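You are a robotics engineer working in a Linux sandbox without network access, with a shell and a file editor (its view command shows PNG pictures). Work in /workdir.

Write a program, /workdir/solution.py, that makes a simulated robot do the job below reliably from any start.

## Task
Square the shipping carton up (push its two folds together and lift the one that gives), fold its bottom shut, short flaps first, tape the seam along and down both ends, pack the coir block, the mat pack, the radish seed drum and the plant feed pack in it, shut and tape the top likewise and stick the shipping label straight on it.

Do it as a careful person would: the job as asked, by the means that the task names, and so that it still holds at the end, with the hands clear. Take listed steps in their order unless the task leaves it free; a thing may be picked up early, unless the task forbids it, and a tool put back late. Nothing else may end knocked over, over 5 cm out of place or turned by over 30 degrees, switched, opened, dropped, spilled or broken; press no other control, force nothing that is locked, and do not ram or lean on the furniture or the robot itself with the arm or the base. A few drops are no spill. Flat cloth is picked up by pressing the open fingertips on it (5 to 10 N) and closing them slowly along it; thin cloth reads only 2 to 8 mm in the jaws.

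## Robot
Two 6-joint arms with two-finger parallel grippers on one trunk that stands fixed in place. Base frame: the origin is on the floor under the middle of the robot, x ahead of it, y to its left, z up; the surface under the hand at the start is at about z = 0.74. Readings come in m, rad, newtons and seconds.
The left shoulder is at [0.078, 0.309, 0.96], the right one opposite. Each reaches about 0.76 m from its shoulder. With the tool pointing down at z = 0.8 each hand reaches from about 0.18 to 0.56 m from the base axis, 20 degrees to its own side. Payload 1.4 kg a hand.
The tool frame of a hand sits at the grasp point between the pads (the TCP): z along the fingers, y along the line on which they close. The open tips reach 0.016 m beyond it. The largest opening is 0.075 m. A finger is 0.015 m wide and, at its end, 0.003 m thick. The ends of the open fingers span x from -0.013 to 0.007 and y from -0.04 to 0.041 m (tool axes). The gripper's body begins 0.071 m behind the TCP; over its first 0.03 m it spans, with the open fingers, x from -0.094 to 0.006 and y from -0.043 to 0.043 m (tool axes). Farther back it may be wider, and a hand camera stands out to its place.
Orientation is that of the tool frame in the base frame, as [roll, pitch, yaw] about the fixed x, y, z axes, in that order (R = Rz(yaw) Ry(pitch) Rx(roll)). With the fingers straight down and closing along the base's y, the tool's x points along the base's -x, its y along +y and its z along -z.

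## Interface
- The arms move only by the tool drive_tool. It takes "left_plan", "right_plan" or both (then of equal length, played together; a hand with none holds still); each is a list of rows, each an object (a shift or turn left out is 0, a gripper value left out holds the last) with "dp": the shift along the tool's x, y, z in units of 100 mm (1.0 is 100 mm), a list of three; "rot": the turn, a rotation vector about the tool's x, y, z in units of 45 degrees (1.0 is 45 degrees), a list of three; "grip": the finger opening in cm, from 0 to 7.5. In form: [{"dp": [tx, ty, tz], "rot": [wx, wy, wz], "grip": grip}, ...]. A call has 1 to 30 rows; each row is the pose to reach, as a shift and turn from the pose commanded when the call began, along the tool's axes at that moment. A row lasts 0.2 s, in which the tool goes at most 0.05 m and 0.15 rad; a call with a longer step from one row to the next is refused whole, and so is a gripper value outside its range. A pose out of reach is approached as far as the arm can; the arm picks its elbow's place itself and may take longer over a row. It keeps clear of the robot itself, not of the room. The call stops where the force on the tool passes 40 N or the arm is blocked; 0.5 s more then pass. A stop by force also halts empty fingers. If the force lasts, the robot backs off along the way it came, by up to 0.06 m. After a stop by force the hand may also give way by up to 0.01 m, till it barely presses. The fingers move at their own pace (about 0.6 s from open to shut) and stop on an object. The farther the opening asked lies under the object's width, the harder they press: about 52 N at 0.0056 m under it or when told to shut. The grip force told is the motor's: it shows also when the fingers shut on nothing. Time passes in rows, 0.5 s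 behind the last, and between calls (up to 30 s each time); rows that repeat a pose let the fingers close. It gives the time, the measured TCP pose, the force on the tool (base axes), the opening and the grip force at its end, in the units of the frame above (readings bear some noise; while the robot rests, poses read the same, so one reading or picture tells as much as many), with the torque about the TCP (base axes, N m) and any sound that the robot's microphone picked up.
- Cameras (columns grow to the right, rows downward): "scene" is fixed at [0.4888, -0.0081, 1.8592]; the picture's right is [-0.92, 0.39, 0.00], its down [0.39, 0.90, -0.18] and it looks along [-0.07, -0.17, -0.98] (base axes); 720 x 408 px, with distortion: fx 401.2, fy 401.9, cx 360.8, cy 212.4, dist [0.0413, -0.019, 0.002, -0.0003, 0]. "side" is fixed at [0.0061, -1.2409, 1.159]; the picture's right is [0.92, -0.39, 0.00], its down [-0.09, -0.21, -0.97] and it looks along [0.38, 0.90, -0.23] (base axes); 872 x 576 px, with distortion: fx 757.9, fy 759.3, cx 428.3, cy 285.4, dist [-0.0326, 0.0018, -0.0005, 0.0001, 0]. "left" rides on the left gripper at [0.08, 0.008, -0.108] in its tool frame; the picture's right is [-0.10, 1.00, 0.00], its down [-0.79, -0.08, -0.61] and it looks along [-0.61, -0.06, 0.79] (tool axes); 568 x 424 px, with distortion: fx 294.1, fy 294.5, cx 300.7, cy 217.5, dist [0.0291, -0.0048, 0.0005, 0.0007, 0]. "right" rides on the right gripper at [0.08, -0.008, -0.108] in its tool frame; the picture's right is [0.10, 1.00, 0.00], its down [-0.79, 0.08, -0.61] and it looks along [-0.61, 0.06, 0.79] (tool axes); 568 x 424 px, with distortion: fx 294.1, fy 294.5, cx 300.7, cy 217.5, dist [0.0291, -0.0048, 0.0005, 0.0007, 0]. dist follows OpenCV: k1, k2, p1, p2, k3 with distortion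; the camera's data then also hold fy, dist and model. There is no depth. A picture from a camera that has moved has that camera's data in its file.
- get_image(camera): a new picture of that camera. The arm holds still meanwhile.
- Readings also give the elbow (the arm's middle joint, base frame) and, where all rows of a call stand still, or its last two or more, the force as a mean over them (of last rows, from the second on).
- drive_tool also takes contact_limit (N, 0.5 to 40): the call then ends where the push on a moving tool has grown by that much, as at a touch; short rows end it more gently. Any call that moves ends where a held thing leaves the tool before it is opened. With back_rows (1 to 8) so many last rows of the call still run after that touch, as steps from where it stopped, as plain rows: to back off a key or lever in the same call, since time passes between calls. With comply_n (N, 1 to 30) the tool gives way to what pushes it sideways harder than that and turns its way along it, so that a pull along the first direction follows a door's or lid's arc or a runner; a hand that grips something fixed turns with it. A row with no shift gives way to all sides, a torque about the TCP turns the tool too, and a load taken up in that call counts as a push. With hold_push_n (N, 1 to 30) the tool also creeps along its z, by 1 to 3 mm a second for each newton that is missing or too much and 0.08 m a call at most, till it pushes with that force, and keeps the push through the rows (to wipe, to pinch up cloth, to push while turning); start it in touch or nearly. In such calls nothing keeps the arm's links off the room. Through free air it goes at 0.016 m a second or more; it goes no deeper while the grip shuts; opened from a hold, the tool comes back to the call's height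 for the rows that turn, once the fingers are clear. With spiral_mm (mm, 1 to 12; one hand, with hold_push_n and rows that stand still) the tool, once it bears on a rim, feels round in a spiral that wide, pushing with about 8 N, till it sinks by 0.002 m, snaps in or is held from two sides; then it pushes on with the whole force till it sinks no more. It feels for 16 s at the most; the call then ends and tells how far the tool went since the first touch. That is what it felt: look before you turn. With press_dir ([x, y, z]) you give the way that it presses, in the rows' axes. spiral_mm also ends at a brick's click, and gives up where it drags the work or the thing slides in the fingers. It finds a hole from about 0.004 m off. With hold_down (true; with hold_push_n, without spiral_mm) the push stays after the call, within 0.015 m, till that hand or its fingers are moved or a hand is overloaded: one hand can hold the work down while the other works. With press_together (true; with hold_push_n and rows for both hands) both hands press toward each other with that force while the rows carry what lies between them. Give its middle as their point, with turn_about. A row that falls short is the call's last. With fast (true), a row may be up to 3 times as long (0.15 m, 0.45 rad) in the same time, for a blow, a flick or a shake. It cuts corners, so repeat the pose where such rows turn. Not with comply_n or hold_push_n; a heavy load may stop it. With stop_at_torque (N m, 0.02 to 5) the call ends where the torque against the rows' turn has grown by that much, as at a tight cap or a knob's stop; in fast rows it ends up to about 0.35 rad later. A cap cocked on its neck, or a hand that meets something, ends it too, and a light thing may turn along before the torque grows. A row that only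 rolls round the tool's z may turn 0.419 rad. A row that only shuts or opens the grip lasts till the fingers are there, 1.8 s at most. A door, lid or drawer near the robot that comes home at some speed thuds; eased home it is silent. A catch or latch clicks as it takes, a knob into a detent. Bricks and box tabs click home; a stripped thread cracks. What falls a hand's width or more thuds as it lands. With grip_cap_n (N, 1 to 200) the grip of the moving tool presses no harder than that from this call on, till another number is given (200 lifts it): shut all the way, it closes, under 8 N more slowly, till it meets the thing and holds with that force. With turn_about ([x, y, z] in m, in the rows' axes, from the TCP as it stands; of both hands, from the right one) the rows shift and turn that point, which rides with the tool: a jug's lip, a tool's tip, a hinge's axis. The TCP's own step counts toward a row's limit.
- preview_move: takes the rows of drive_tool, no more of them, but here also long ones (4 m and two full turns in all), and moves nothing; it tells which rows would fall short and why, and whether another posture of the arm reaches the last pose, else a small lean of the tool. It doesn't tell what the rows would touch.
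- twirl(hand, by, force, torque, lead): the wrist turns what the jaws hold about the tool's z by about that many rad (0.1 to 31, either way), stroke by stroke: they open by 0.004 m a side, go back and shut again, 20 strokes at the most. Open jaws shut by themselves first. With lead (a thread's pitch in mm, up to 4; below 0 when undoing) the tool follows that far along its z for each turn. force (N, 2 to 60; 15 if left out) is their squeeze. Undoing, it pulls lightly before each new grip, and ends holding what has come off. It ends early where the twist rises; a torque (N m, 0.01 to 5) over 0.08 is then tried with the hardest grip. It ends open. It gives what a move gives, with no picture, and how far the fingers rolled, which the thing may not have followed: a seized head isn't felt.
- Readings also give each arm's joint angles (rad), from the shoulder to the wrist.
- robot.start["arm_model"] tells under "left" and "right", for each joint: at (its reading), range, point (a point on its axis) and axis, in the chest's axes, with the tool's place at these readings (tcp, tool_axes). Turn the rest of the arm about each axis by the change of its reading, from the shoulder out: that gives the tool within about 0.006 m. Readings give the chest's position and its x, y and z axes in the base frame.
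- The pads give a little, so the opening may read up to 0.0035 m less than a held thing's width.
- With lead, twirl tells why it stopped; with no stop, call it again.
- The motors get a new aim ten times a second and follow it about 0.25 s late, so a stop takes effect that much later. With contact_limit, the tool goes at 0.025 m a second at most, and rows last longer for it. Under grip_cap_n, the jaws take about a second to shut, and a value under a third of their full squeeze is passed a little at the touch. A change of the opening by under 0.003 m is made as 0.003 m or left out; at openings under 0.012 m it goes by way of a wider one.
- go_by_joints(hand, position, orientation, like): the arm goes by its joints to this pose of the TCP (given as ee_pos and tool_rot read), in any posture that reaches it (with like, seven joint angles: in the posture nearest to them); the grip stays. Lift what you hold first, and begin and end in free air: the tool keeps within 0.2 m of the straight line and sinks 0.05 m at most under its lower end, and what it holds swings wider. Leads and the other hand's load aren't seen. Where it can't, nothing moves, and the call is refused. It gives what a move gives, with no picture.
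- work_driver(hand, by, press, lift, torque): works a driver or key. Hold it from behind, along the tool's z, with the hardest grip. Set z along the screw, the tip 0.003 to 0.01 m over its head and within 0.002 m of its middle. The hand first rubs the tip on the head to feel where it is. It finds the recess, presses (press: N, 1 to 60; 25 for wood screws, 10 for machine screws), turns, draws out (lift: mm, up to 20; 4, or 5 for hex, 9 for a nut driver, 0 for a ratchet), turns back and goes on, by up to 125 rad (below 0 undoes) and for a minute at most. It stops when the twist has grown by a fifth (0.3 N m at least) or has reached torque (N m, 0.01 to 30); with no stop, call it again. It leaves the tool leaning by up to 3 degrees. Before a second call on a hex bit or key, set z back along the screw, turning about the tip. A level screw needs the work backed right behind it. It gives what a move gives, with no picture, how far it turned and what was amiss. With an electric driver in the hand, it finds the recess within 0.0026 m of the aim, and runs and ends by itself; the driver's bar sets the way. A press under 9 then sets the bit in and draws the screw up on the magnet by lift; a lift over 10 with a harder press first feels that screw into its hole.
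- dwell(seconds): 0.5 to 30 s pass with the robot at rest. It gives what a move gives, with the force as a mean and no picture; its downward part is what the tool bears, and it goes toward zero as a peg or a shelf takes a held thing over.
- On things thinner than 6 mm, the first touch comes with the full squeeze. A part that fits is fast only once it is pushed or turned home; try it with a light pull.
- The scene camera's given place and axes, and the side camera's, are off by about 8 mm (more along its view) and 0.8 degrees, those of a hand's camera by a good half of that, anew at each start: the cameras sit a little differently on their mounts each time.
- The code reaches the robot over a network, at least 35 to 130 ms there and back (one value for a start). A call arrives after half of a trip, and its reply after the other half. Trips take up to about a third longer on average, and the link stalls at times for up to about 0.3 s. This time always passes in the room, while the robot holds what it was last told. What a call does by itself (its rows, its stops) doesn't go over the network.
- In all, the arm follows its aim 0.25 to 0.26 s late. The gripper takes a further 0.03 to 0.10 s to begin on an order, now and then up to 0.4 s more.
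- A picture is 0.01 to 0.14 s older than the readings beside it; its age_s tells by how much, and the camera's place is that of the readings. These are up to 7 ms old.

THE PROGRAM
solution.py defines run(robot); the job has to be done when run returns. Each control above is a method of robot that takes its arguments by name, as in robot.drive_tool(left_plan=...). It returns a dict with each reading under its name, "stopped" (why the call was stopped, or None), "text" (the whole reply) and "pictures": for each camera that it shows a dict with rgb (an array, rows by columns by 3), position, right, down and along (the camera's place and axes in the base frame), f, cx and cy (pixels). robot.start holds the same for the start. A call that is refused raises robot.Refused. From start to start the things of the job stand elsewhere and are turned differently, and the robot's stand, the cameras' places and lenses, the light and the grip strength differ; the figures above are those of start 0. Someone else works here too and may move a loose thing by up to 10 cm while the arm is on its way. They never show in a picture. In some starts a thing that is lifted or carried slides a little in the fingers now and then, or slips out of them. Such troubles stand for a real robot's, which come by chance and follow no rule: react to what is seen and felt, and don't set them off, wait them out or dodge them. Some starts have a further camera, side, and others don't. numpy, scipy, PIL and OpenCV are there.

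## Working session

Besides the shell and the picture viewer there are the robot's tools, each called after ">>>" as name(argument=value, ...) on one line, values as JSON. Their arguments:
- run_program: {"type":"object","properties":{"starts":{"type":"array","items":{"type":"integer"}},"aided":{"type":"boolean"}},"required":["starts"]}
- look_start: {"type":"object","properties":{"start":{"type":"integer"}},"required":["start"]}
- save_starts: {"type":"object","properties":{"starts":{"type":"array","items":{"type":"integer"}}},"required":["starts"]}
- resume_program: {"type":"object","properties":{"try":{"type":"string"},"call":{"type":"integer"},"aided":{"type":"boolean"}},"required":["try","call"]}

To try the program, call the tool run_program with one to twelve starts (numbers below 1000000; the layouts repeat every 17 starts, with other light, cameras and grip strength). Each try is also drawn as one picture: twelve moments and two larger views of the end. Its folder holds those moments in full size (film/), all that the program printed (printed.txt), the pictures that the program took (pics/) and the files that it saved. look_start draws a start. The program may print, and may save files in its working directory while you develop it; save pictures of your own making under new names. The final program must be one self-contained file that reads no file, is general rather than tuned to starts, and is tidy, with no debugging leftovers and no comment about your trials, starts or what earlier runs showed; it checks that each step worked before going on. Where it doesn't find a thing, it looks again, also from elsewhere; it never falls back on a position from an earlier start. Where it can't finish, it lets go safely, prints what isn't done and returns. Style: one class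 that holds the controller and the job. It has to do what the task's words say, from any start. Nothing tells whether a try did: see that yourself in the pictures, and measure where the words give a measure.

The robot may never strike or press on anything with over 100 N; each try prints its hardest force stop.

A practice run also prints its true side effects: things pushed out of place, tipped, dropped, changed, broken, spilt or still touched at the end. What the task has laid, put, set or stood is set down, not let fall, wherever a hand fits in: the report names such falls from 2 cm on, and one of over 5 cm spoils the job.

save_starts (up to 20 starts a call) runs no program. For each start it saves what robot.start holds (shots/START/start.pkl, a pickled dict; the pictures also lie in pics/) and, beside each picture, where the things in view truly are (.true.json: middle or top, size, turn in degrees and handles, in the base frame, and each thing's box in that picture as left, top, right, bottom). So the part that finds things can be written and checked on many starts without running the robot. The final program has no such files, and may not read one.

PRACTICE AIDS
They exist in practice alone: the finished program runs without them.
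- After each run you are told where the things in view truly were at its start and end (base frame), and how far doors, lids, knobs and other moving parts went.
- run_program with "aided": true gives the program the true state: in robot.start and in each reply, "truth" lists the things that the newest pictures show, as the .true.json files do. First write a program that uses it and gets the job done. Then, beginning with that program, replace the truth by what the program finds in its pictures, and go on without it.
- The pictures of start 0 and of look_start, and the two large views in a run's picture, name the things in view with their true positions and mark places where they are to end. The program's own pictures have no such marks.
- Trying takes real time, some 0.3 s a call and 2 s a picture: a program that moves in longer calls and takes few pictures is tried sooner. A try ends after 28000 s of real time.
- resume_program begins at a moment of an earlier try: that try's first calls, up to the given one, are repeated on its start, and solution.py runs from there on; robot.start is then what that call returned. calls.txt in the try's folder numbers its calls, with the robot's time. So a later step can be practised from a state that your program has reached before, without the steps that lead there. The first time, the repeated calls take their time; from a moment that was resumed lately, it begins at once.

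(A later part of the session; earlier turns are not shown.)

View /workdir/v/a.png

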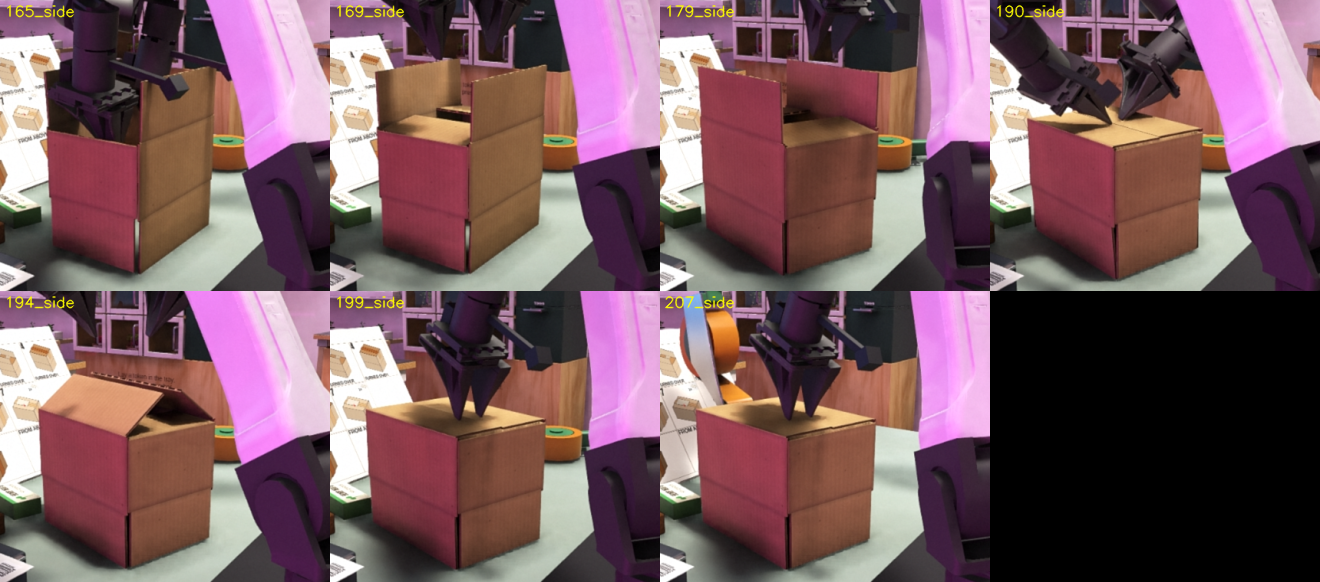

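```bash
cd /workdir && cp st.py st_t1.py && ./rs 040 gun && cat > j4.py <<'E'
def job(s):
    G=s.gun_at
    def go(*w,v=.05):
        s.move(v,right=list(w)); s.pic('side'); t=s.robot.T['green tape gun']; a=s.pose('right'); l=s.lid()
        log('   roller', (a.p+a.R@s.arms['right'].contact-l.p)@l.R, 'gun',t['centre'],t['tilt'])
    go(G(.145,-.055,-5))
    go(G(.12,-.055,-5,(-6,0)))
    go(G(.12,0,-5,(-6,0)),G(.117,.009,-5,(-5,-5)),G(.108,.012,-5,(0,-8)))
    go(G(.04,.012,-5,(0,-8))); log(ball_gap(s.balls('left'),s.balls('right'))); s.pic('scene','left','right'); s.mark('half')
E
./mk 5 st.py j4.py; cat /tmp/dry/log.txt | cut -c1-150
```

```text
/workdir/runs/040_start5 call 169
dry ok 5 4 8.8 real 0 cpu 1
 170 2s R 612,-43,1093 e-3,7,31 r6 F-1,0,0 g22
      box b:0,90,0,0 t:0,0,0,2 w2 [0.406, 0.003, 0.746] y-92 t0
   roller [0.157, 0.015, -0.028] gun [0.447, -0.461, 0.773] 0
 172 4s R 543,-18,1075 e-48,24,12 r15 F-1,0,0 g22
   roller [0.025, -0.002, -0.026] gun [0.447, -0.461, 0.773] 0
 174 6s R 585,-38,1116 e6,0,-14 r3 F-1,0,0 g22
   roller [0.118, -0.002, -0.003] gun [0.447, -0.461, 0.773] 0
 176 9s R 518,-18,1115 e4,-1,-15 r3 F-1,0,0 g22
   roller [0.048, -0.004, -0.004] gun [0.447, -0.461, 0.773] 0
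0.029
== half 180
real 0 cpu 1
```

>>> resume_program(try="runs/040_start5", call=169, aided=true)

```text
start 5: the program ran to its end; ended at 365 s after 11 calls; force stops 0; side effects: order back bottom is still touched; order front bottom is still touched; order gun is still touched; picture: runs/041_start5/film.png
truly, at the start (base frame, m): shipping carton middle [0.406, 0.003, 0.746], turned -92.0 degrees; coir block middle [0.597, 0.152, 0.76], turned 82.0 degrees; shipping carton inside top [0.361, 0.005, 0.822], turned -92.0 degrees; mat pack middle [0.628, 0.032, 0.758], turned -19.0 degrees; radish seed drum middle [0.606, -0.323, 0.766], turned 131.0 degrees; plant feed pack middle [0.614, -0.239, 0.765], turned -28.0 degrees; shipping label middle [0.417, 0.313, 0.819], turned -92.0 degrees; green tape gun middle [0.447, -0.461, 0.773], turned 2.0 degrees; shipping carton left bottom flap middle [0.322, 0.037, 0.752], turned to 0.0 degrees (shut 90.0, open 0.0); shipping carton front bottom flap middle [0.317, 0.007, 0.746], turned to 0.0 degrees (shut 90.0, open 0.0); shipping carton left wall middle [0.407, 0.033, 0.752], turned to 2.0 degrees (shut 90.0, open 0.0); label feeder middle [0.443, 0.312, 0.781], turned -92.0 degrees; shipping carton left top flap middle [0.492, 0.03, 0.752], turned to 0.0 degrees (shut 90.0, open 0.0); shipping carton back bottom flap middle [0.311, -0.143, 0.755], turned to 0.0 degrees (shut 90.0, open 0.0); shipping carton front top flap middle [0.494, 0.0, 0.746], turned to 0.0 degrees (shut 90.0, open 0.0); shipping carton back wall middle [0.4, -0.147, 0.755], turned to 178.0 degrees (shut 90.0, open 0.0)
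truly, at the end (base frame, m): shipping carton middle [0.404, -0.063, 0.87], turned -18.0 degrees; coir block middle [0.597, 0.152, 0.76], turned 82.0 degrees; shipping carton inside top [0.427, 0.01, 0.915], turned -18.0 degrees; mat pack middle [0.628, 0.032, 0.758], turned -19.0 degrees; radish seed drum middle [0.606, -0.323, 0.766], turned 131.0 degrees; plant feed pack middle [0.614, -0.239, 0.765], turned -28.0 degrees; shipping label middle [0.417, 0.313, 0.819], turned -92.0 degrees; shipping carton left bottom flap middle [0.362, 0.03, 0.917], turned to 90.0 degrees (shut 90.0, open 0.0); shipping carton back bottom flap middle [0.44, 0.046, 0.921], turned to 89.8 degrees (shut 90.0, open 0.0); shipping carton front bottom flap middle [0.415, -0.027, 0.921], turned to 90.3 degrees (shut 90.0, open 0.0); green tape gun middle [0.579, -0.062, 1.03], turned -73.0 degrees; shipping carton left wall middle [0.326, 0.042, 0.87], turned to 89.3 degrees (shut 90.0, open 0.0); shipping carton back wall middle [0.452, 0.083, 0.87], turned to 90.7 degrees (shut 90.0, open 0.0); shipping carton right bottom flap middle [0.493, -0.011, 0.917], turned to 90.1 degrees (shut 90.0, open 0.0); shipping carton left top flap middle [0.326, 0.042, 0.785], turned to -0.0 degrees (shut 90.0, open 0.0); shipping carton right wall middle [0.53, -0.023, 0.87], turned to 89.3 degrees (shut 90.0, open 0.0)
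truly, parts that move: shipping carton left bottom flap turns from 90 (shut) to 0 (open) degrees: 0 at the start, 0 to 138.5 on the way, 90 at the end; shipping carton front bottom flap turns from 90 (shut) to 0 (open) degrees: 0 at the start, -2.2 to 90.3 on the way, 90.3 at the end; shipping carton left wall turns from 90 (shut) to 0 (open) degrees: 2 at the start, 2 to 91.9 on the way, 89.3 at the end; shipping carton left top flap turns from 90 (shut) to 0 (open) degrees: 0 at the start, 0 to 0 on the way, -0 at the end; shipping carton back bottom flap turns from 90 (shut) to 0 (open) degrees: 0 at the start, -3.4 to 90.3 on the way, 89.8 at the end; shipping carton front top flap turns from 90 (shut) to 0 (open) degrees: 0 at the start, -2.6 to 1.5 on the way, -0.1 at the end; shipping carton back wall turns from 90 (shut) to 0 (open) degrees: 178 at the start, 88.1 to 178 on the way, 90.7 at the end; shipping carton right bottom flap turns from 90 (shut) to 0 (open) degrees: -0 at the start, -0 to 138.5 on the way, 90.1 at the end
```

```bash
cd /workdir && ./L; d=$(./last); ./mont.py v/a.png 4 380 $(ls $d/pics/*side.png | tail -4 | sed 's/$/:180,0,600,380/') $(ls $d/pics/*scene.png | tail -1):250,80,500,300 $(ls $d/pics/*left.png | tail -1) $(ls $d/pics/*right.png | tail -1)
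```

```text
 170 357s R 615,-47,1037 e0,2,-25 r3 F10,1,-4 g22
      box b:90,90,90,89 t:0,0,0,1 w89 [0.404, -0.063, 0.87] y-18 t90
   roller [0.136, -0.002, -0.078] gun [0.622, -0.059, 0.972] 89
 172 359s R 593,-44,1050 e1,-2,-13 r2 F20,-1,-2 g22
   roller [0.116, -0.003, -0.066] gun [0.604, -0.057, 0.987] 89
 174 362s R 596,-46,1082 e16,-8,-48 r6 F10,1,-1 g22
    ! heard : rip
   roller [0.121, -0.014, -0.034] gun [0.603, -0.062, 1.02] 86
 176 364s R 561,-41,1089 e46,-24,-41 r12 F17,0,-2 g22
   roller [0.118, -0.016, -0.034] gun [0.579, -0.062, 1.03] 87
0.029
== half 180
real 24 cpu 1
```

View /workdir/v/a.png

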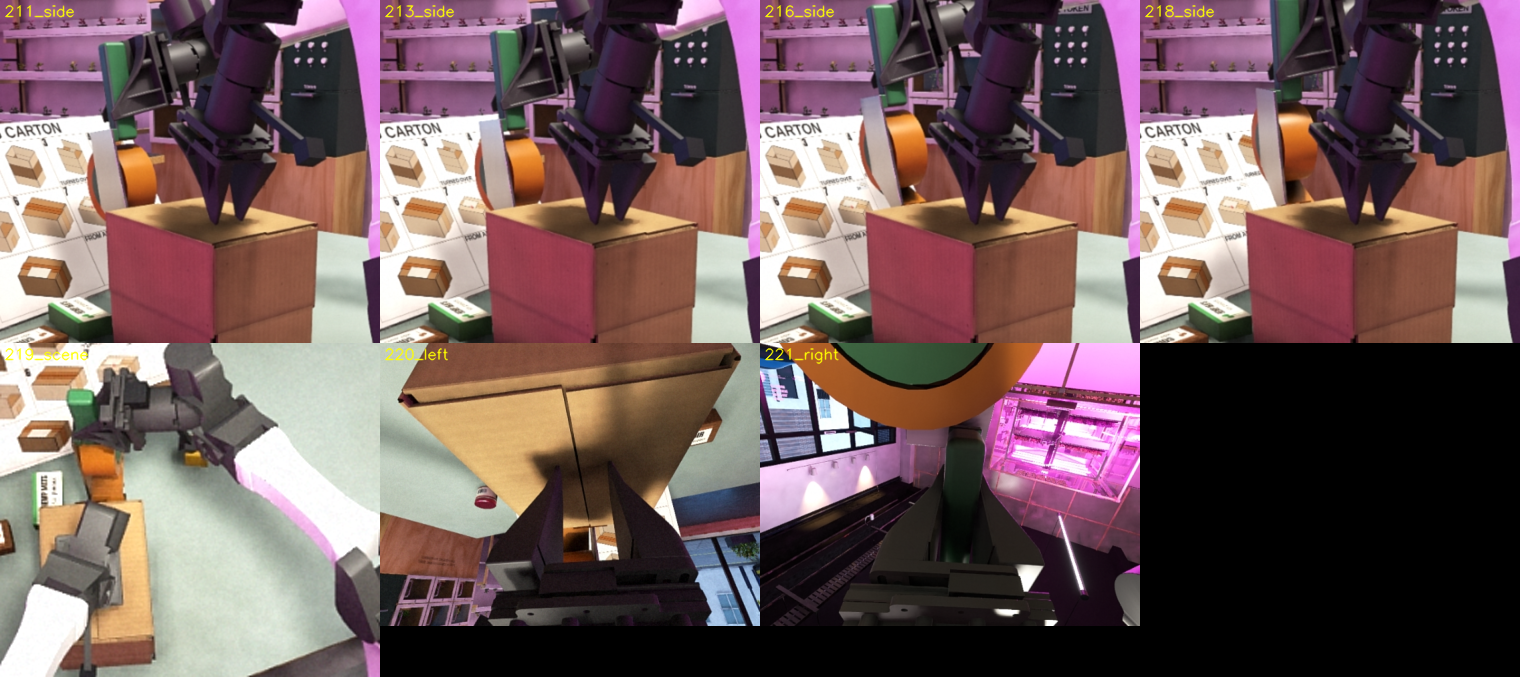

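```bash
cd /workdir && cat > a.py <<'E'
from off import *
for d in ('040_start5','041_start5'):
  for n,h,q,m,sl,b,lag,w,push in pickle.load(open(f'runs/{d}/rec.pkl','rb')):
    if h=='right' and n>=163:
        at=(vec(0.11, 0.015, 0) - WORKING_GRASP.p) @ WORKING_GRASP.R
        print(n,'q',np.round(q,2),'miss',np.round((q-m)/DEG,1),'slack',np.round(sl,0),'perN',np.round(joint_torques(q,h,at,Z)/STIFFNESS/DEG,2))
E
python3 a.py
```

```text
163 q [-0.7   0.62  1.63  0.95  1.43  1.74] miss [-0.1 -0.4  0.  -0.6  0.  -0.2] slack [ 1.  1. -1.  1. -1.  1.] perN [ 0.   -0.27 -0.16  0.04 -0.82 -0.04]
164 q [-0.7   0.75  1.71  0.73  1.43  1.74] miss [-0.1 -0.3 -0.   0.   0.2 -0.1] slack [ 1.  1.  1. -1. -1.  1.] perN [ 0.   -0.27 -0.14  0.04 -0.82 -0.04]
165 q [-0.7   0.75  1.71  0.73  1.43  1.74] miss [-0.1 -0.2 -0.6  0.7 -0.  -0.1] slack [ 1. -1.  1. -1.  1.  1.] perN [ 0.   -0.27 -0.14  0.04 -0.82 -0.04]
166 q [-0.7   0.75  1.71  0.73  1.43  1.74] miss [-0.1 -0.2 -0.6  1.  -0.3 -0.3] slack [ 1. -1.  1. -1.  1.  1.] perN [ 0.   -0.27 -0.14  0.04 -0.82 -0.04]
167 q [-0.7   0.62  1.63  0.95  1.43  1.74] miss [-0.2 -0.5 -0.9  0.1 -0.9 -0.3] slack [ 1. -1. -1.  1.  1.  1.] perN [ 0.   -0.27 -0.16  0.04 -0.82 -0.04]
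168 q [ 0.19  0.91  0.54  0.54  0.51 -0.21] miss [-0.4 -0.1 -0.3 -0.9 -0.  -0.6] slack [ 1.  1. -1. -1. -1. -1.] perN [ 0.   -0.41 -0.26 -0.77 -0.32  0.02]
170 q [ 0.19  0.87  0.84  0.27  0.52 -0.2 ] miss [-0.1 -1.6 -1.6  0.7  0.4 -0.1] slack [ 1. -0.  1. -1.  0. -0.] perN [ 0.   -0.42 -0.28 -0.77 -0.31  0.02]
172 q [ 0.21  0.74  1.07  0.16  0.54 -0.19] miss [ 0.2 -0.9 -0.7  0.2 -0.1 -0.7] slack [ 1. -1.  1. -1.  1.  1.] perN [ 0.   -0.41 -0.28 -0.79 -0.3   0.02]
174 q [ 0.22  0.73  0.82  0.42  0.55 -0.18] miss [ 0.3 -2.6 -2.5 -0.9 -4.1  2.9] slack [ 1. -1.  1. -1.  1.  1.] perN [ 0.   -0.4  -0.27 -0.8  -0.29  0.02]
176 q [ 0.29  0.43  1.29  0.2   0.62 -0.14] miss [ 1.6 -3.6 -1.6  3.1 -7.9  8.6] slack [ 1. -1.  1. -1.  1.  1.] perN [ 0.   -0.37 -0.29 -0.86 -0.26  0.02]
```

```bash
cd /workdir && python3 - <<'E'
s=open('src/70_tape.py').read()
i=s.index('    def gun_at')
s=s[:i]+'''    def gun_at(self, point, lean, push=ZERO):
        """The hand's pose that has the roller's axis at a point in the lid's axes and the handle leaning ahead."""
        lid = self.lid()
        R = lid.R @ rot(Y, -lean) @ np.column_stack([-Z, X, -Y])
        return Way(lid.at(*point) - R @ (ROLLER - WORKING_GRASP.p), R @ WORKING_GRASP.R, None, lid.R @ push)

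    def roller(self):
        lid, pose = self.lid(), self.pose("right")
        return (pose.p + pose.R @ self.arms["right"].contact - lid.p) @ lid.R

    def roll_tape(self, run, until):
        """Leads the roller along its track, pulling as hard as the tape needs."""
        track = np.linspace(-0.22, 0.22, 441)
        points = np.array([tape_track(at)[0] for at in track])
        for _ in range(40):
            target = min(run.at + (0.03 if abs(run.at + 0.015) < 0.08 else 0.014), until)
            point, ahead, inward, lean = tape_track(target)
            self.move(0.05, right=self.gun_at(point, lean, run.drag * ahead + (6 - 2 * inward[2]) * inward + run.side * Y))
            roller = self.roller()
            run.at = track[norm(points - roller).argmin()]
            run.drag = np.clip(run.drag + (50 + 30 * abs(ahead[2])) * (target - run.at), -2, 14)
            run.side = np.clip(run.side - 50 * roller[1], -4, 4)
            log('   roll', target, run.at, roller, run.drag, run.side)
            if run.at > until - 0.003:
                return
        raise Trouble("the tape gun does not move on")
'''
open('src/70_tape.py','w').write(s)
s=open('src/10_shapes.py').read()
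s=s.replace('''def solid(thing):''','''def tape_track(at):
    """The roller's way up the far wall, along the seam and down the near wall, measured from the lid's middle.

    Gives the roller's axis, the way ahead, the way into the card and the lean of the gun's handle.
    """
    end, bend = LENGTH / 2 + CARD, ROLLER_RADIUS * np.pi / 2
    R = rot(Y, np.interp(at, (-end - bend, -end, end, end + bend), (90, 0, 0, -90)))
    point = ROLLER_RADIUS * R[:, 2] - np.clip(at, -end, end) * X - max(abs(at) - end - bend, 0) * Z
    return point, -R[:, 0], -R[:, 2], np.interp(at, (-0.02, end + bend), (-5, 45))


def solid(thing):''')
open('src/10_shapes.py','w').write(s)
E
cat > j4.py <<'E'
def job(s):
    G=s.gun_at; lid=s.lid()
    def half():
        s.move(.05,right=G(vec(.14,0,-.05),-5)); s.settle('right'); log(s.roller())
        s.move(.05,right=G(vec(.12,0,-.05),-5,-6*X)); log(s.roller())
        s.run=Record(at=-.177,drag=2.,side=0.)
        s.roll_tape(s.run,-.04); s.pic('side','scene','left')
    def side():
        s.move(.05,left=s.aim('left')._replace(push=ZERO)); s.shift('left',.02*Z); s.pic('side')
        R=leaning(lid.yaw-90,45,lid.yaw+90)
        s.travel(left=by_tip(lid.at(0,.058,.03),R,.07)); s.move(.05,left=by_tip(lid.at(0,.058,.004),R,.07,-15*Z)); s.pic('side')
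    def rest():
        s.roll_tape(s.run,.1); s.pic('side'); s.roll_tape(s.run,.19); s.pic('side')
    def cut():
        for lean in (30,15,0,-15):
            s.move(.05,right=G(tape_track(.19)[0]-X*max(0,.023*cos(lean)-.012*sin(lean)-.012),lean,3*X-s.run.drag*Z)); log(s.roller()); s.pic('side')
    s.steps(('half',half),('side',side),('rest',rest),('cut',cut))
E
cat >> dev.py <<'E'
def _rt(s, run, until):
    if not s.robot.fake: return Packer.roll_tape(s, run, until)
    for at in np.linspace(run.at, until, 5): t = tape_track(at); s.move(right=s.gun_at(t[0], t[3])); log(at, ball_gap(s.balls('left'), s.balls('right')), s.clearance('right', s.balls('right'), ignore=('carton', 'arm')))
    run.at = until
Dev.roll_tape = _rt
E
./mk 5 st.py j4.py; cat /tmp/dry/log.txt | grep -v 's [LR]' | cut -c1-150
```

```text
dry ok 5 26 40.2 real 1 cpu 1
      box b:0,90,0,0 t:0,0,0,2 w2 [0.406, 0.003, 0.746] y-92 t0
[0.152, -0.0, -0.049]
[0.025, -0.002, -0.021]
-0.177 0.111 0.099
-0.143 0.106 0.13
-0.108 0.089 0.156
-0.074 0.059 0.163
-0.04 0.029 0.176
== half 180
== side 186
-0.04 0.029 0.176
-0.005 0.034 0.18
0.03 0.03 0.181
0.065 0.035 0.14
0.1 0.057 0.081
0.1 0.057 0.081
0.122 0.072 0.044
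0.145 0.072 0.037
0.168 0.077 0.037
0.19 0.081 0.037
== rest 198
[-0.089, 0.01, -0.019]
[-0.084, 0.014, -0.038]
[-0.08, 0.019, -0.042]
[-0.073, 0.028, -0.044]
== cut 206
real 1 cpu 1
```

>>> resume_program(try="runs/040_start5", call=169, aided=true)

```text
start 5: the program ran to its end; ended at 403 s after 38 calls; force stops 0; side effects: order back bottom is still touched; order gun is still touched; picture: runs/042_start5/film.png
truly, at the start (base frame, m): shipping carton middle [0.406, 0.003, 0.746], turned -92.0 degrees; coir block middle [0.597, 0.152, 0.76], turned 82.0 degrees; shipping carton inside top [0.361, 0.005, 0.822], turned -92.0 degrees; mat pack middle [0.628, 0.032, 0.758], turned -19.0 degrees; radish seed drum middle [0.606, -0.323, 0.766], turned 131.0 degrees; plant feed pack middle [0.614, -0.239, 0.765], turned -28.0 degrees; shipping label middle [0.417, 0.313, 0.819], turned -92.0 degrees; green tape gun middle [0.447, -0.461, 0.773], turned 2.0 degrees; shipping carton left bottom flap middle [0.322, 0.037, 0.752], turned to 0.0 degrees (shut 90.0, open 0.0); shipping carton front bottom flap middle [0.317, 0.007, 0.746], turned to 0.0 degrees (shut 90.0, open 0.0); shipping carton left wall middle [0.407, 0.033, 0.752], turned to 2.0 degrees (shut 90.0, open 0.0); label feeder middle [0.443, 0.312, 0.781], turned -92.0 degrees; shipping carton left top flap middle [0.492, 0.03, 0.752], turned to 0.0 degrees (shut 90.0, open 0.0); shipping carton back bottom flap middle [0.311, -0.143, 0.755], turned to 0.0 degrees (shut 90.0, open 0.0); shipping carton front top flap middle [0.494, 0.0, 0.746], turned to 0.0 degrees (shut 90.0, open 0.0); shipping carton back wall middle [0.4, -0.147, 0.755], turned to 178.0 degrees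 (shut 90.0, open 0.0)
truly, at the end (base frame, m): shipping carton middle [0.405, -0.064, 0.87], turned -17.0 degrees; coir block middle [0.597, 0.152, 0.76], turned 82.0 degrees; shipping carton inside top [0.428, 0.009, 0.915], turned -17.0 degrees; mat pack middle [0.628, 0.032, 0.758], turned -19.0 degrees; radish seed drum middle [0.606, -0.323, 0.766], turned 131.0 degrees; plant feed pack middle [0.614, -0.239, 0.765], turned -28.0 degrees; shipping label middle [0.417, 0.313, 0.819], turned -92.0 degrees; shipping carton back bottom flap middle [0.441, 0.046, 0.921], turned to 90.3 degrees (shut 90.0, open 0.0); shipping carton back wall middle [0.453, 0.082, 0.87], turned to 90.7 degrees (shut 90.0, open 0.0); green tape gun middle [0.379, 0.032, 1.03], turned 141.0 degrees; shipping carton left bottom flap middle [0.363, 0.03, 0.917], turned to 90.0 degrees (shut 90.0, open 0.0); shipping carton right bottom flap middle [0.495, -0.011, 0.917], turned to 90.0 degrees (shut 90.0, open 0.0); shipping carton front bottom flap middle [0.417, -0.027, 0.921], turned to 90.3 degrees (shut 90.0, open 0.0); shipping carton left wall middle [0.327, 0.041, 0.87], turned to 89.4 degrees (shut 90.0, open 0.0); shipping carton right wall middle [0.531, -0.023, 0.87], turned to 89.4 degrees (shut 90.0, open 0.0); shipping carton back top flap middle [0.452, 0.081, 0.782], turned to 2.1 degrees (shut 90.0, open 0.0)
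truly, parts that move: shipping carton left bottom flap turns from 90 (shut) to 0 (open) degrees: 0 at the start, 0 to 90.3 on the way, 90 at the end; shipping carton front bottom flap turns from 90 (shut) to 0 (open) degrees: 0 at the start, 0 to 90.4 on the way, 90.3 at the end; shipping carton left wall turns from 90 (shut) to 0 (open) degrees: 2 at the start, 2 to 89.4 on the way, 89.4 at the end; shipping carton left top flap turns from 90 (shut) to 0 (open) degrees: 0 at the start, 0 to 0 on the way, -0 at the end; shipping carton back bottom flap turns from 90 (shut) to 0 (open) degrees: 0 at the start, 0 to 90.3 on the way, 90.3 at the end; shipping carton front top flap turns from 90 (shut) to 0 (open) degrees: 0 at the start, 0 to 0 on the way, 0 at the end; shipping carton back wall turns from 90 (shut) to 0 (open) degrees: 178 at the start, 90.7 to 178 on the way, 90.7 at the end; shipping carton right bottom flap turns from 90 (shut) to 0 (open) degrees: 90.1 at the start, 89.7 to 90.4 on the way, 90 at the end
```

```bash
cd /workdir && CROP=200,0,700,420 N=10 C=5 W=300 ./L | grep -v 's R'
```

```text
[0.14, -0.002, -0.05]
[0.116, -0.002, -0.056]
    ! heard : rip
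   roll -0.163 -0.172 [0.116, -0.002, -0.044] 2.72 0.1
   roll -0.158 -0.167 [0.115, -0.002, -0.04] 3.44 0.199
    ! heard : rip
   roll -0.153 -0.159 [0.115, -0.001, -0.032] 3.92 0.264
   roll -0.145 -0.146 [0.115, 0.001, -0.019] 4.0 0.21
    ! heard : rip
   roll -0.132 -0.128 [0.115, 0.001, -0.001] 3.68 0.165
   roll -0.114 -0.137 [0.113, -0.005, -0.01] 5.135 0.401
    ! heard : rip
      box b:90,90,90,90 t:0,0,0,2 w89 [0.404, -0.063, 0.87] y-18 t90
   roll -0.123 -0.027 [0.027, -0.007, 0.024] -2.0 0.733
== half 182
 183 371s L 387,22,936 e-7,6,0 r2 F0,0,10 g35
      box b:90,90,90,90 t:0,0,0,2 w89 [0.403, -0.064, 0.87] y-18 t90
 184 372s L 394,17,956 e-1,0,0 r1 F-1,0,-4 g35
      box b:89,89,90,90 t:0,0,0,2 w89 [0.404, -0.065, 0.87] y-18 t90
 186 376s L 446,73,961 e-1,2,-1 r0 F-1,-1,2 g69
      box b:89,89,90,90 t:0,0,0,1 w89 [0.404, -0.065, 0.87] y-18 t90
 187 379s L 445,72,930 e-2,1,-6 r2 F3,0,16 g69
      box b:89,89,90,90 t:0,0,0,0 w89 [0.403, -0.066, 0.87] y-18 t90
== side 188
    ! heard : snap, rip
      box b:90,90,90,90 t:0,0,0,0 w89 [0.404, -0.065, 0.87] y-18 t90
   roll 0.003 -0.02 [0.02, 0.002, 0.011] -0.85 0.616
   roll 0.01 -0.017 [0.017, 0.002, 0.011] 0.5 0.51
    ! heard : rip
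   roll 0.013 -0.003 [0.003, 0.003, 0.01] 1.3 0.338
    ! heard : rip
   roll 0.027 0.036 [-0.036, 0.001, 0.009] 0.85 0.297
    ! heard : rip, rip
   roll 0.066 0.074 [-0.074, 0.0, 0.009] 0.45 0.292
    ! heard : rip
   roll 0.088 0.094 [-0.094, -0.002, 0.008] 0.15 0.377
   roll 0.1 0.103 [-0.103, -0.003, 0.009] -0.0 0.54
   roll 0.117 0.089 [-0.089, -0.022, 0.01] 1.946 1.64
   roll 0.103 0.195 [-0.159, -0.045, -0.068] -2.0 3.904
== rest 199
    ! heard : snap
      box b:90,90,90,90 t:0,0,0,1 w89 [0.405, -0.064, 0.87] y-17 t90
[-0.122, 0.008, -0.053]
[-0.125, 0.02, -0.041]
      box b:90,90,90,90 t:0,0,0,2 w89 [0.405, -0.064, 0.87] y-17 t90
[-0.129, 0.024, -0.03]
[-0.131, 0.027, -0.02]
== cut 207
real 85 cpu 1
```

View /workdir/v/a.png

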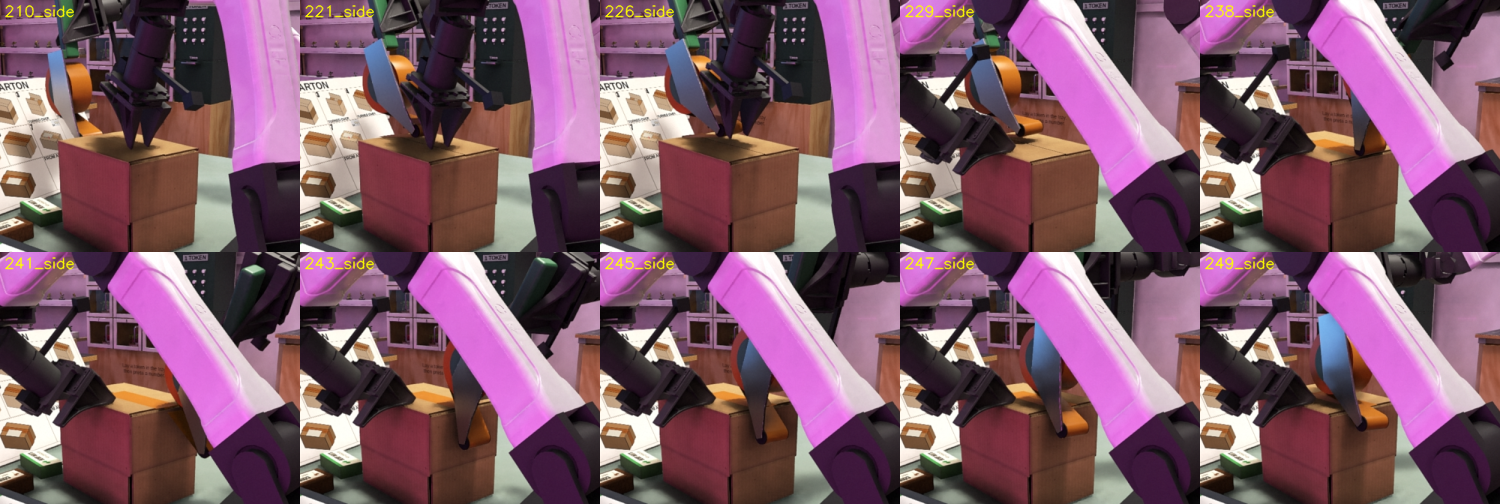

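```bash
cd /workdir && d=$(./last); ls $d $d/film | tr '\n' ' '; ./mont.py v/a.png 3 500 $d/pics/229_side.png:260,130,560,330 $d/pics/238_side.png:260,130,560,330 $d/pics/249_side.png:260,160,560,360 $(ls $d/pics/*scene.png | tail -1):250,140,420,260 $(ls $d/pics/*left.png | tail -1):130,130,470,360; grep -A3 "== side" $d/log.txt; grep -B4 "== half" $d/log.txt
```

```text
/workdir/runs/042_start5: calls.txt film film.png log.txt mark_cut.pk mark_half.pk mark_rest.pk mark_side.pk pics printed.txt rec.pkl solution.py  /workdir/runs/042_start5/film: 00_354s.png 01_354s.png 02_369s.png 03_369s.png 04_369s.png 05_369s.png 06_389s.png 07_389s.png 08_389s.png 09_389s.png 10_403s.png 11_403s.png == side 188
 189 382s R 459,1,1135 e11,-3,0 r4 F7,2,7 g22
    ! heard : snap, rip
      box b:90,90,90,90 t:0,0,0,0 w89 [0.404, -0.065, 0.87] y-18 t90
 179 368s R 548,-22,1123 e-43,20,1 r16 F5,0,-1 g22
    ! heard : rip
      box b:90,90,90,90 t:0,0,0,2 w89 [0.404, -0.063, 0.87] y-18 t90
   roll -0.123 -0.027 [0.027, -0.007, 0.024] -2.0 0.733
== half 182
```

View /workdir/v/a.png

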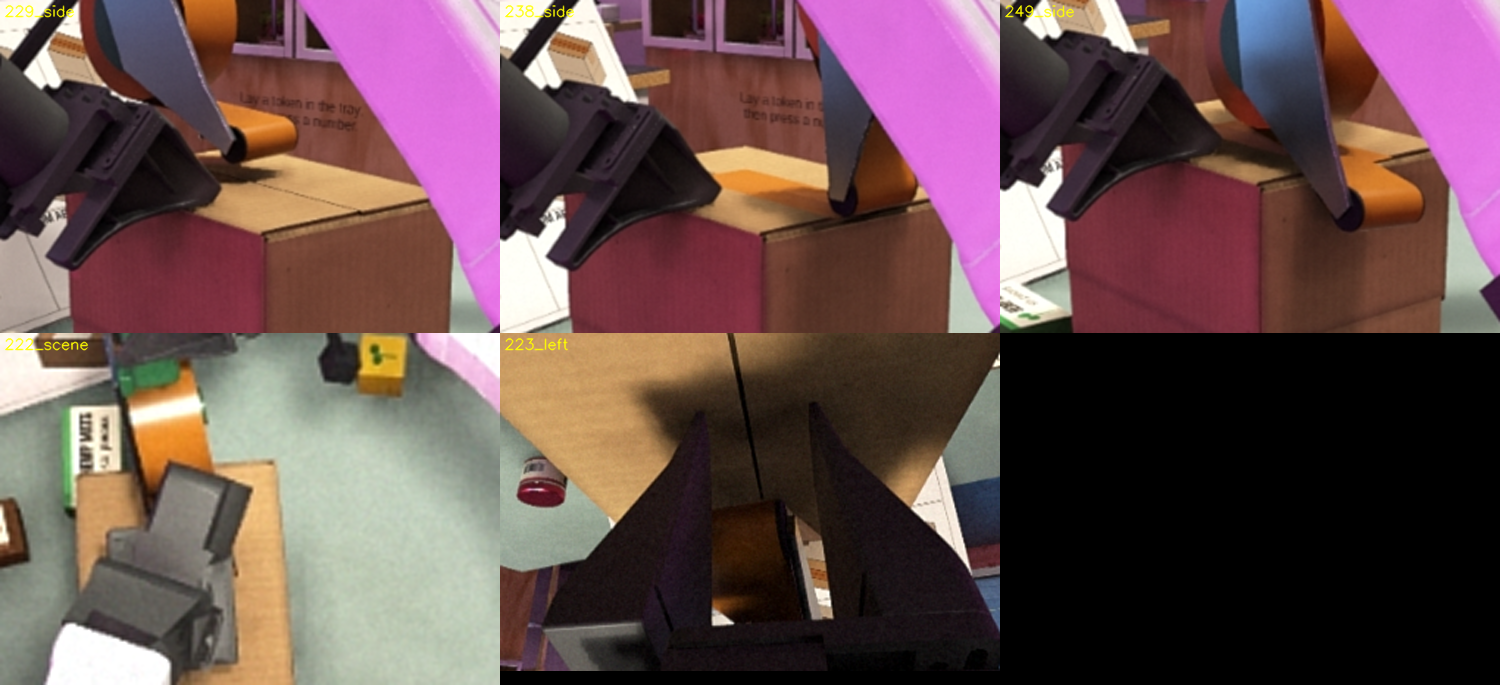

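```bash
cd /workdir && python3 - <<'E'
s=open('src/70_tape.py').read()
i=s.index('    def roll_tape')
s=s[:i]+'''    def roll_tape(self, run, until):
        """Leads the roller along its track. It hardly presses at the corners, where the soft arm would jump off."""
        track = np.linspace(-0.22, 0.22, 441)
        points = np.array([tape_track(at)[0] for at in track])
        for _ in range(40):
            target = min(run.at + (0.025 if abs(run.at + 0.012) < 0.075 else 0.011), until)
            point, ahead, inward, lean = tape_track(target)
            firm = np.interp(abs(abs(target) - 0.118), (0.018, 0.04), (0, 1))
            point = point - 0.003 * (1 - firm) * inward
            self.move(0.05, right=self.gun_at(point, lean, ahead + firm * (5 - 2 * inward[2]) * inward + run.extra))
            roller = self.roller()
            miss = point - roller
            run.at = min(target, track[norm(points - roller).argmin()] + 0.004)
            run.extra = np.clip(run.extra + vec(35, 50, 80) * (miss - (firm > 0) * (miss @ inward) * inward), -6, 6)
            log('   roll', target, run.at, roller, run.extra.round(1))
            if run.at > until - 0.001:
                return
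        raise Trouble("the tape gun does not move on")
'''
open('src/70_tape.py','w').write(s)
E
cat > j4.py <<'E'
def job(s):
    G=s.gun_at; lid=s.lid()
    def half():
        s.move(.05,right=G(vec(.14,0,-.05),-5)); s.settle('right'); log(s.roller())
        s.move(.05,right=G(vec(.12,0,-.05),-5,-6*X)); log(s.roller())
        s.run=Record(at=-.177,extra=1.5*Z)
        s.roll_tape(s.run,-.04); s.pic('side')
    def side():
        s.move(.05,left=s.aim('left')._replace(push=ZERO)); s.shift('left',.02*Z)
        R=leaning(lid.yaw-90,45,lid.yaw+90)
        s.travel(left=by_tip(lid.at(0,.058,.03),R,.07)); s.move(.05,left=by_tip(lid.at(0,.058,.004),R,.07,-15*Z))
    def rest():
        s.roll_tape(s.run,.195); s.pic('side')
    def cut():
        for lean in (38,30,22,14,5,-5):
            s.move(.05,right=G(tape_track(.195)[0]-X*max(0,.023*cos(lean)-.012*sin(lean)-.012),lean,3*X-Z+s.run.extra)); log(lean,s.roller())
            if 'snap' in str(s.reading.get('heard')): break
        s.pic('side'); s.move(.05,right=[G(tape_track(.195)[0],lean),G(vec(-.15,0,-.06),lean),G(vec(-.15,0,.05),lean)]); s.pic('side')
    def away():
        s.move(.05,left=s.aim('left')._replace(push=ZERO)); s.shift('left',.03*Z); s.stow('left'); s.lay_gun(Record(kind='gun',p=vec(.378,-.537,.773),R=rot(Z,40)),WORKING_GRASP); s.find_carton()
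    s.steps(('half',half),('side',side),('rest',rest),('cut',cut),('away',away))
E
./mk 5 st.py j4.py
```

```text
dry ok 5 32 59.2 real 1 cpu 1
```

>>> resume_program(try="runs/040_start5", call=169, aided=true)

```text
start 5: the program ran to its end; ended at 436 s after 51 calls; force stops 0; side effects: none; picture: runs/043_start5/film.png
truly, at the start (base frame, m): shipping carton middle [0.406, 0.003, 0.746], turned -92.0 degrees; coir block middle [0.597, 0.152, 0.76], turned 82.0 degrees; shipping carton inside top [0.361, 0.005, 0.822], turned -92.0 degrees; mat pack middle [0.628, 0.032, 0.758], turned -19.0 degrees; radish seed drum middle [0.606, -0.323, 0.766], turned 131.0 degrees; plant feed pack middle [0.614, -0.239, 0.765], turned -28.0 degrees; shipping label middle [0.417, 0.313, 0.819], turned -92.0 degrees; green tape gun middle [0.447, -0.461, 0.773], turned 2.0 degrees; shipping carton left bottom flap middle [0.322, 0.037, 0.752], turned to 0.0 degrees (shut 90.0, open 0.0); shipping carton front bottom flap middle [0.317, 0.007, 0.746], turned to 0.0 degrees (shut 90.0, open 0.0); shipping carton left wall middle [0.407, 0.033, 0.752], turned to 2.0 degrees (shut 90.0, open 0.0); label feeder middle [0.443, 0.312, 0.781], turned -92.0 degrees; shipping carton left top flap middle [0.492, 0.03, 0.752], turned to 0.0 degrees (shut 90.0, open 0.0); shipping carton back bottom flap middle [0.311, -0.143, 0.755], turned to 0.0 degrees (shut 90.0, open 0.0); shipping carton front top flap middle [0.494, 0.0, 0.746], turned to 0.0 degrees (shut 90.0, open 0.0); shipping carton back wall middle [0.4, -0.147, 0.755], turned to 178.0 degrees (shut 90.0, open 0.0)
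truly, at the end (base frame, m): shipping carton middle [0.405, -0.068, 0.87], turned -17.0 degrees; coir block middle [0.597, 0.152, 0.76], turned 82.0 degrees; shipping carton inside top [0.427, 0.006, 0.915], turned -17.0 degrees; mat pack middle [0.628, 0.032, 0.758], turned -19.0 degrees; radish seed drum middle [0.606, -0.323, 0.766], turned 131.0 degrees; plant feed pack middle [0.614, -0.239, 0.765], turned -28.0 degrees; shipping label middle [0.417, 0.313, 0.819], turned -92.0 degrees; green tape gun middle [0.439, -0.46, 0.773], turned 40.0 degrees; label feeder middle [0.443, 0.312, 0.781], turned -92.0 degrees
truly, parts that move: shipping carton left bottom flap turns from 90 (shut) to 0 (open) degrees: 0 at the start, 0 to 90 on the way, 89.9 at the end; shipping carton front bottom flap turns from 90 (shut) to 0 (open) degrees: 0 at the start, 0 to 90.4 on the way, 90.2 at the end; shipping carton left wall turns from 90 (shut) to 0 (open) degrees: 2 at the start, 2 to 89.3 on the way, 89.3 at the end; shipping carton left top flap turns from 90 (shut) to 0 (open) degrees: 0 at the start, 0 to 0 on the way, -0 at the end; shipping carton back bottom flap turns from 90 (shut) to 0 (open) degrees: 0 at the start, 0 to 90.2 on the way, 90.2 at the end; shipping carton front top flap turns from 90 (shut) to 0 (open) degrees: 0 at the start, 0 to 0 on the way, 0 at the end; shipping carton back wall turns from 90 (shut) to 0 (open) degrees: 178 at the start, 90.7 to 178 on the way, 90.7 at the end; shipping carton right bottom flap turns from 90 (shut) to 0 (open) degrees: 90.1 at the start, 89.9 to 90.2 on the way, 89.9 at the end
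```

```bash
cd /workdir && ./L | grep -v 's R\|: rip$'; d=$(./last); ./mont.py v/a.png 3 400 $(ls $d/pics/*side.png | tail -5 | sed 's/$/:230,100,620,420/') $(ls $d/pics/*scene.png | tail -1):240,130,420,280
```

```text
[0.14, -0.002, -0.05]
[0.116, -0.002, -0.056]
   roll -0.166 -0.168 [0.117, -0.002, -0.045] [-0.0, 0.1, 2.0]
   roll -0.157 -0.158 [0.117, -0.001, -0.035] [-0.0, 0.2, 2.4]
   roll -0.147 -0.147 [0.119, 0.001, -0.02] [-0.0, 0.1, 2.4]
   roll -0.136 -0.136 [0.122, 0.002, 0.005] [0.0, 0.0, 1.3]
   roll -0.125 -0.125 [0.119, 0.0, 0.01] [0.2, 0.0, 0.7]
      box b:90,90,90,89 t:0,0,0,2 w89 [0.404, -0.064, 0.87] y-18 t90
   roll -0.114 -0.114 [0.112, 0.002, 0.012] [0.3, -0.1, 0.8]
   roll -0.103 -0.103 [0.092, 0.003, 0.015] [0.7, -0.2, 0.8]
   roll -0.092 -0.092 [0.086, 0.0, 0.014] [0.9, -0.3, 0.8]
      box b:90,90,90,90 t:0,0,0,2 w89 [0.404, -0.064, 0.87] y-18 t90
   roll -0.081 -0.081 [0.085, 0.001, 0.013] [0.8, -0.3, 0.8]
   roll -0.056 -0.062 [0.066, 0.001, 0.012] [0.4, -0.3, 0.8]
   roll -0.04 -0.043 [0.047, 0.001, 0.012] [0.2, -0.4, 0.8]
   roll -0.04 -0.041 [0.045, 0.001, 0.012] [0.0, -0.5, 0.8]
== half 185
 186 377s L 388,23,936 e-7,6,0 r2 F-3,2,8 g35
 187 378s L 395,17,955 e0,0,-1 r1 F0,0,-4 g35
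 188 383s L 445,71,961 e-2,0,-1 r1 F-9,2,1 g70
      box b:90,90,90,90 t:0,0,0,1 w89 [0.404, -0.064, 0.87] y-18 t90
 189 386s L 444,68,930 e-3,-3,-6 r2 F4,1,17 g70
      box b:90,90,90,90 t:0,0,0,0 w89 [0.403, -0.066, 0.87] y-18 t90
== side 189
   roll -0.016 -0.016 [0.013, -0.001, 0.011] [0.1, -0.4, 0.8]
      box b:90,90,90,90 t:0,0,0,0 w89 [0.403, -0.065, 0.87] y-18 t90
   roll 0.009 0.009 [-0.014, -0.0, 0.01] [0.3, -0.4, 0.8]
   roll 0.034 0.034 [-0.036, -0.002, 0.009] [0.4, -0.3, 0.8]
   roll 0.059 0.059 [-0.062, -0.002, 0.009] [0.5, -0.2, 0.8]
   roll 0.084 0.084 [-0.089, -0.001, 0.009] [0.7, -0.1, 0.8]
   roll 0.095 0.095 [-0.102, -0.002, 0.01] [0.9, -0.0, 0.8]
   roll 0.106 0.106 [-0.109, 0.001, 0.019] [1.0, -0.1, 0.5]
   roll 0.117 0.117 [-0.119, -0.005, 0.011] [1.0, 0.1, 0.6]
   roll 0.128 0.128 [-0.122, -0.008, -0.012] [1.0, 0.5, 1.4]
   roll 0.139 0.139 [-0.121, 0.0, -0.012] [1.0, 0.5, 1.4]
   roll 0.15 0.15 [-0.118, 0.003, -0.019] [1.0, 0.4, 1.1]
      box b:90,90,90,90 t:0,0,0,0 w89 [0.405, -0.067, 0.87] y-17 t90
   roll 0.161 0.161 [-0.115, 0.0, -0.031] [1.0, 0.4, 0.9]
      box b:89,89,90,90 t:0,0,0,0 w89 [0.405, -0.067, 0.87] y-17 t90
   roll 0.172 0.172 [-0.114, 0.001, -0.041] [1.0, 0.3, 0.6]
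   roll 0.183 0.183 [-0.115, -0.002, -0.055] [1.0, 0.4, 0.5]
   roll 0.194 0.194 [-0.114, -0.003, -0.067] [1.0, 0.6, 0.6]
== rest 205
    ! heard : snap
      box b:89,89,90,90 t:0,0,0,0 w89 [0.405, -0.068, 0.87] y-17 t90
38 [-0.117, 0.0, -0.063]
== cut 209
 210 416s L 444,66,936 e-2,-5,0 r3 F4,1,3 g70
 211 417s L 446,67,967 e-1,-4,1 r2 F0,0,-3 g70
 212 422s L 145,536,1013 e-3,-2,2 r1 F2,4,4 g70
   carton [0.428, 0.005, 0.87] yaw -16.8 up [0.003, -1.0, -0.004] moved [0.0, -0.004, -0.001] fit 3 0.0004
== away 220
real 129 cpu 1
```

View /workdir/v/a.png

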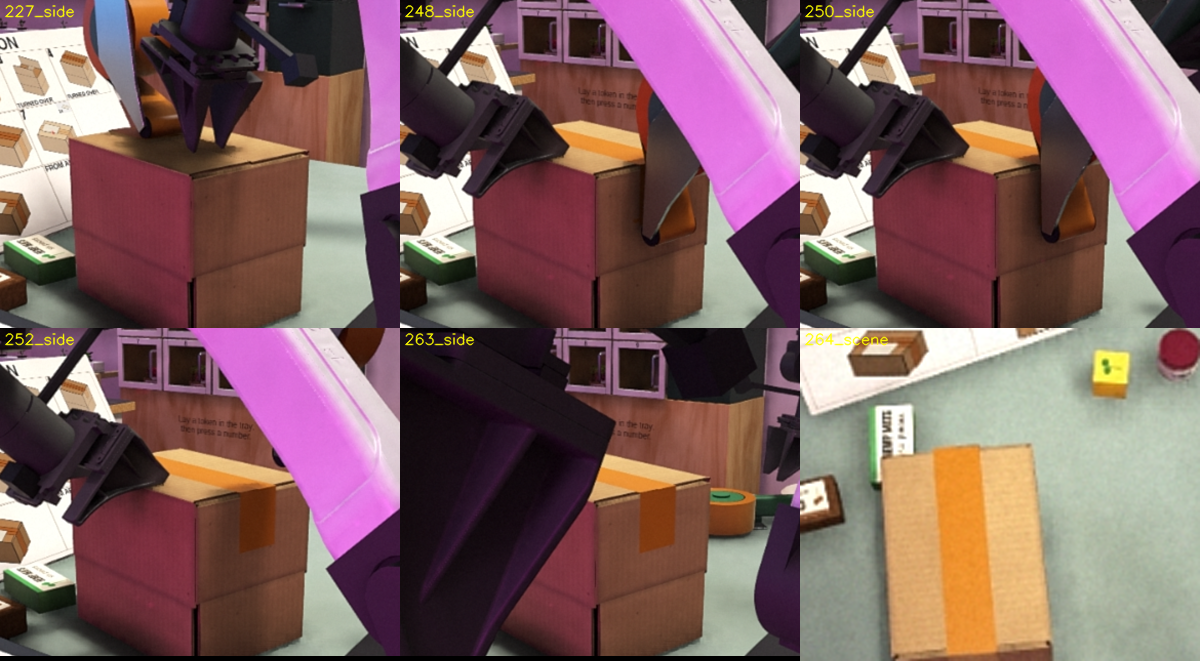

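```bash
cd /workdir && cp j4.py old/j_tape.py && cp st.py st_gun.py && ./rs 043 away && python3 - <<'E'
s=open('src/60_carton.py').read()
i=s.index('    # ------------------------------------------------------------ folding')
s=s[:i]+'''    def turn_over(self):
        """Squeezes the carton between its long walls and gives it a half turn: two fingertips drive, the other hand is the pivot."""
        carton, lid = self.things["carton"], self.lid()
        turns, side = np.linspace(0, 180, 9), WIDTH / 2 + CARD + TIP_RADIUS
        turns = np.r_[0, turns, 180]
        heights = np.r_[-0.053, 0, 0.02, 0.04, 0.05, 0.05, 0.04, 0.01, -0.03, -0.08, self.table_z + 0.053 - lid.p[2]]
        first, middle, last, flip, sense = (a[:, None] for a in grid(*[range(-40, 41, 10)] * 3, (90, -90), (1, -1)))
        slant = middle + (first - middle) * np.maximum(1 - turns / 90, 0) + (last - middle) * np.maximum(turns / 90 - 1, 0)
        R = lid.R @ rot(Y, sense * turns + flip) @ rot(X, -90) @ rot(Y, slant)
        effort = (np.where(slant > 0, slant / 20, slant / 40) ** 2).mean(1)
        drive = self.rate("right", np.array([lid.at(0, -side, h) for h in heights]), R, 0.06, effort, ignore=("carton", "arm"))[0]
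        way, tilt, roll = (a[:, None] + 0 * turns for a in grid(range(-90, -40, 10), range(40, 90, 10), range(0, 360, 30)))
        R = lid.R @ leaning(way, tilt, roll)
        normal = -lid.R[:, 1] @ R[:, 0]
        effort = (4 * normal[:, 1]) ** 2 + (3 * normal[:, 0] - 0.6) ** 2
        pivot = self.rate("left", np.array([lid.at(0, side, h) for h in heights]), R, 0.0, effort, ignore=("carton", "arm"))[0]
        log('turn', first[drive.index], middle[drive.index], last[drive.index], flip[drive.index], sense[drive.index], normal[pivot.index])

        def ways(steps, force=0.0, off=0.0):
            return {hand: [by_tip(way.p + off * SIDE[hand] * lid.R[:, 1], way.R, grip, -force * SIDE[hand] * lid.R[:, 1]) for way in plan.ways[steps]]
                    for hand, plan, grip in (("left", pivot, 0.0), ("right", drive, 0.06))}

        self.travel(**{hand: way[0] for hand, way in ways(slice(1), off=0.025).items()})
        self.settle(*SIDE)
        self.move(0.04, **ways(slice(1), 10))
        self.pic('side')
        for k in range(1, 11, 2):
            self.move(0.08, **ways(slice(k, k + 2), 10)); self.pic('side')
        self.move(0.04, **ways(slice(-1, None)))
        self.move(0.06, **ways(slice(-1, None), off=0.025))
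        self.things["carton"] = changed(carton, p=vec(*carton.p[:2], self.table_z + (HEIGHT + CARD) / 2), R=carton.R @ rot(Z, 180))

'''+s[i:]
open('src/60_carton.py','w').write(s)
E
cat > j4.py <<'E'
def job(s):
    s.steps(('over',lambda:(s.turn_over(),s.find_carton())))
E
./mk 5 st.py j4.py; cat /tmp/dry/log.txt
```

```text
/workdir/runs/043_start5 call 220
            ~~~~~~~~~^^^^^^^^^^^^^^^^^^^^^^^^^^^^^^^^^^^^^^^^^^^^^^^^^^^^^^^^^^^^^^^^^^^^^^^^^^^^^^^^^^^^^^^^^^^^^^^^^^^^^^
  File "/workdir/solution.py", line 1119, in rate
    r = super().rate(hand, *a, **k); log(f'   rate {hand} #{r[0].index} cost {r[0].cost:.1f} gap {r[0].gap:.3f} room {r[0].room:.2f}'); return r
  File "/workdir/solution.py", line 586, in rate
    raise Trouble(f"no pose of the {hand} hand reaches there")
<run_path>.Trouble: no pose of the right hand reaches there
real 0 cpu 1
```

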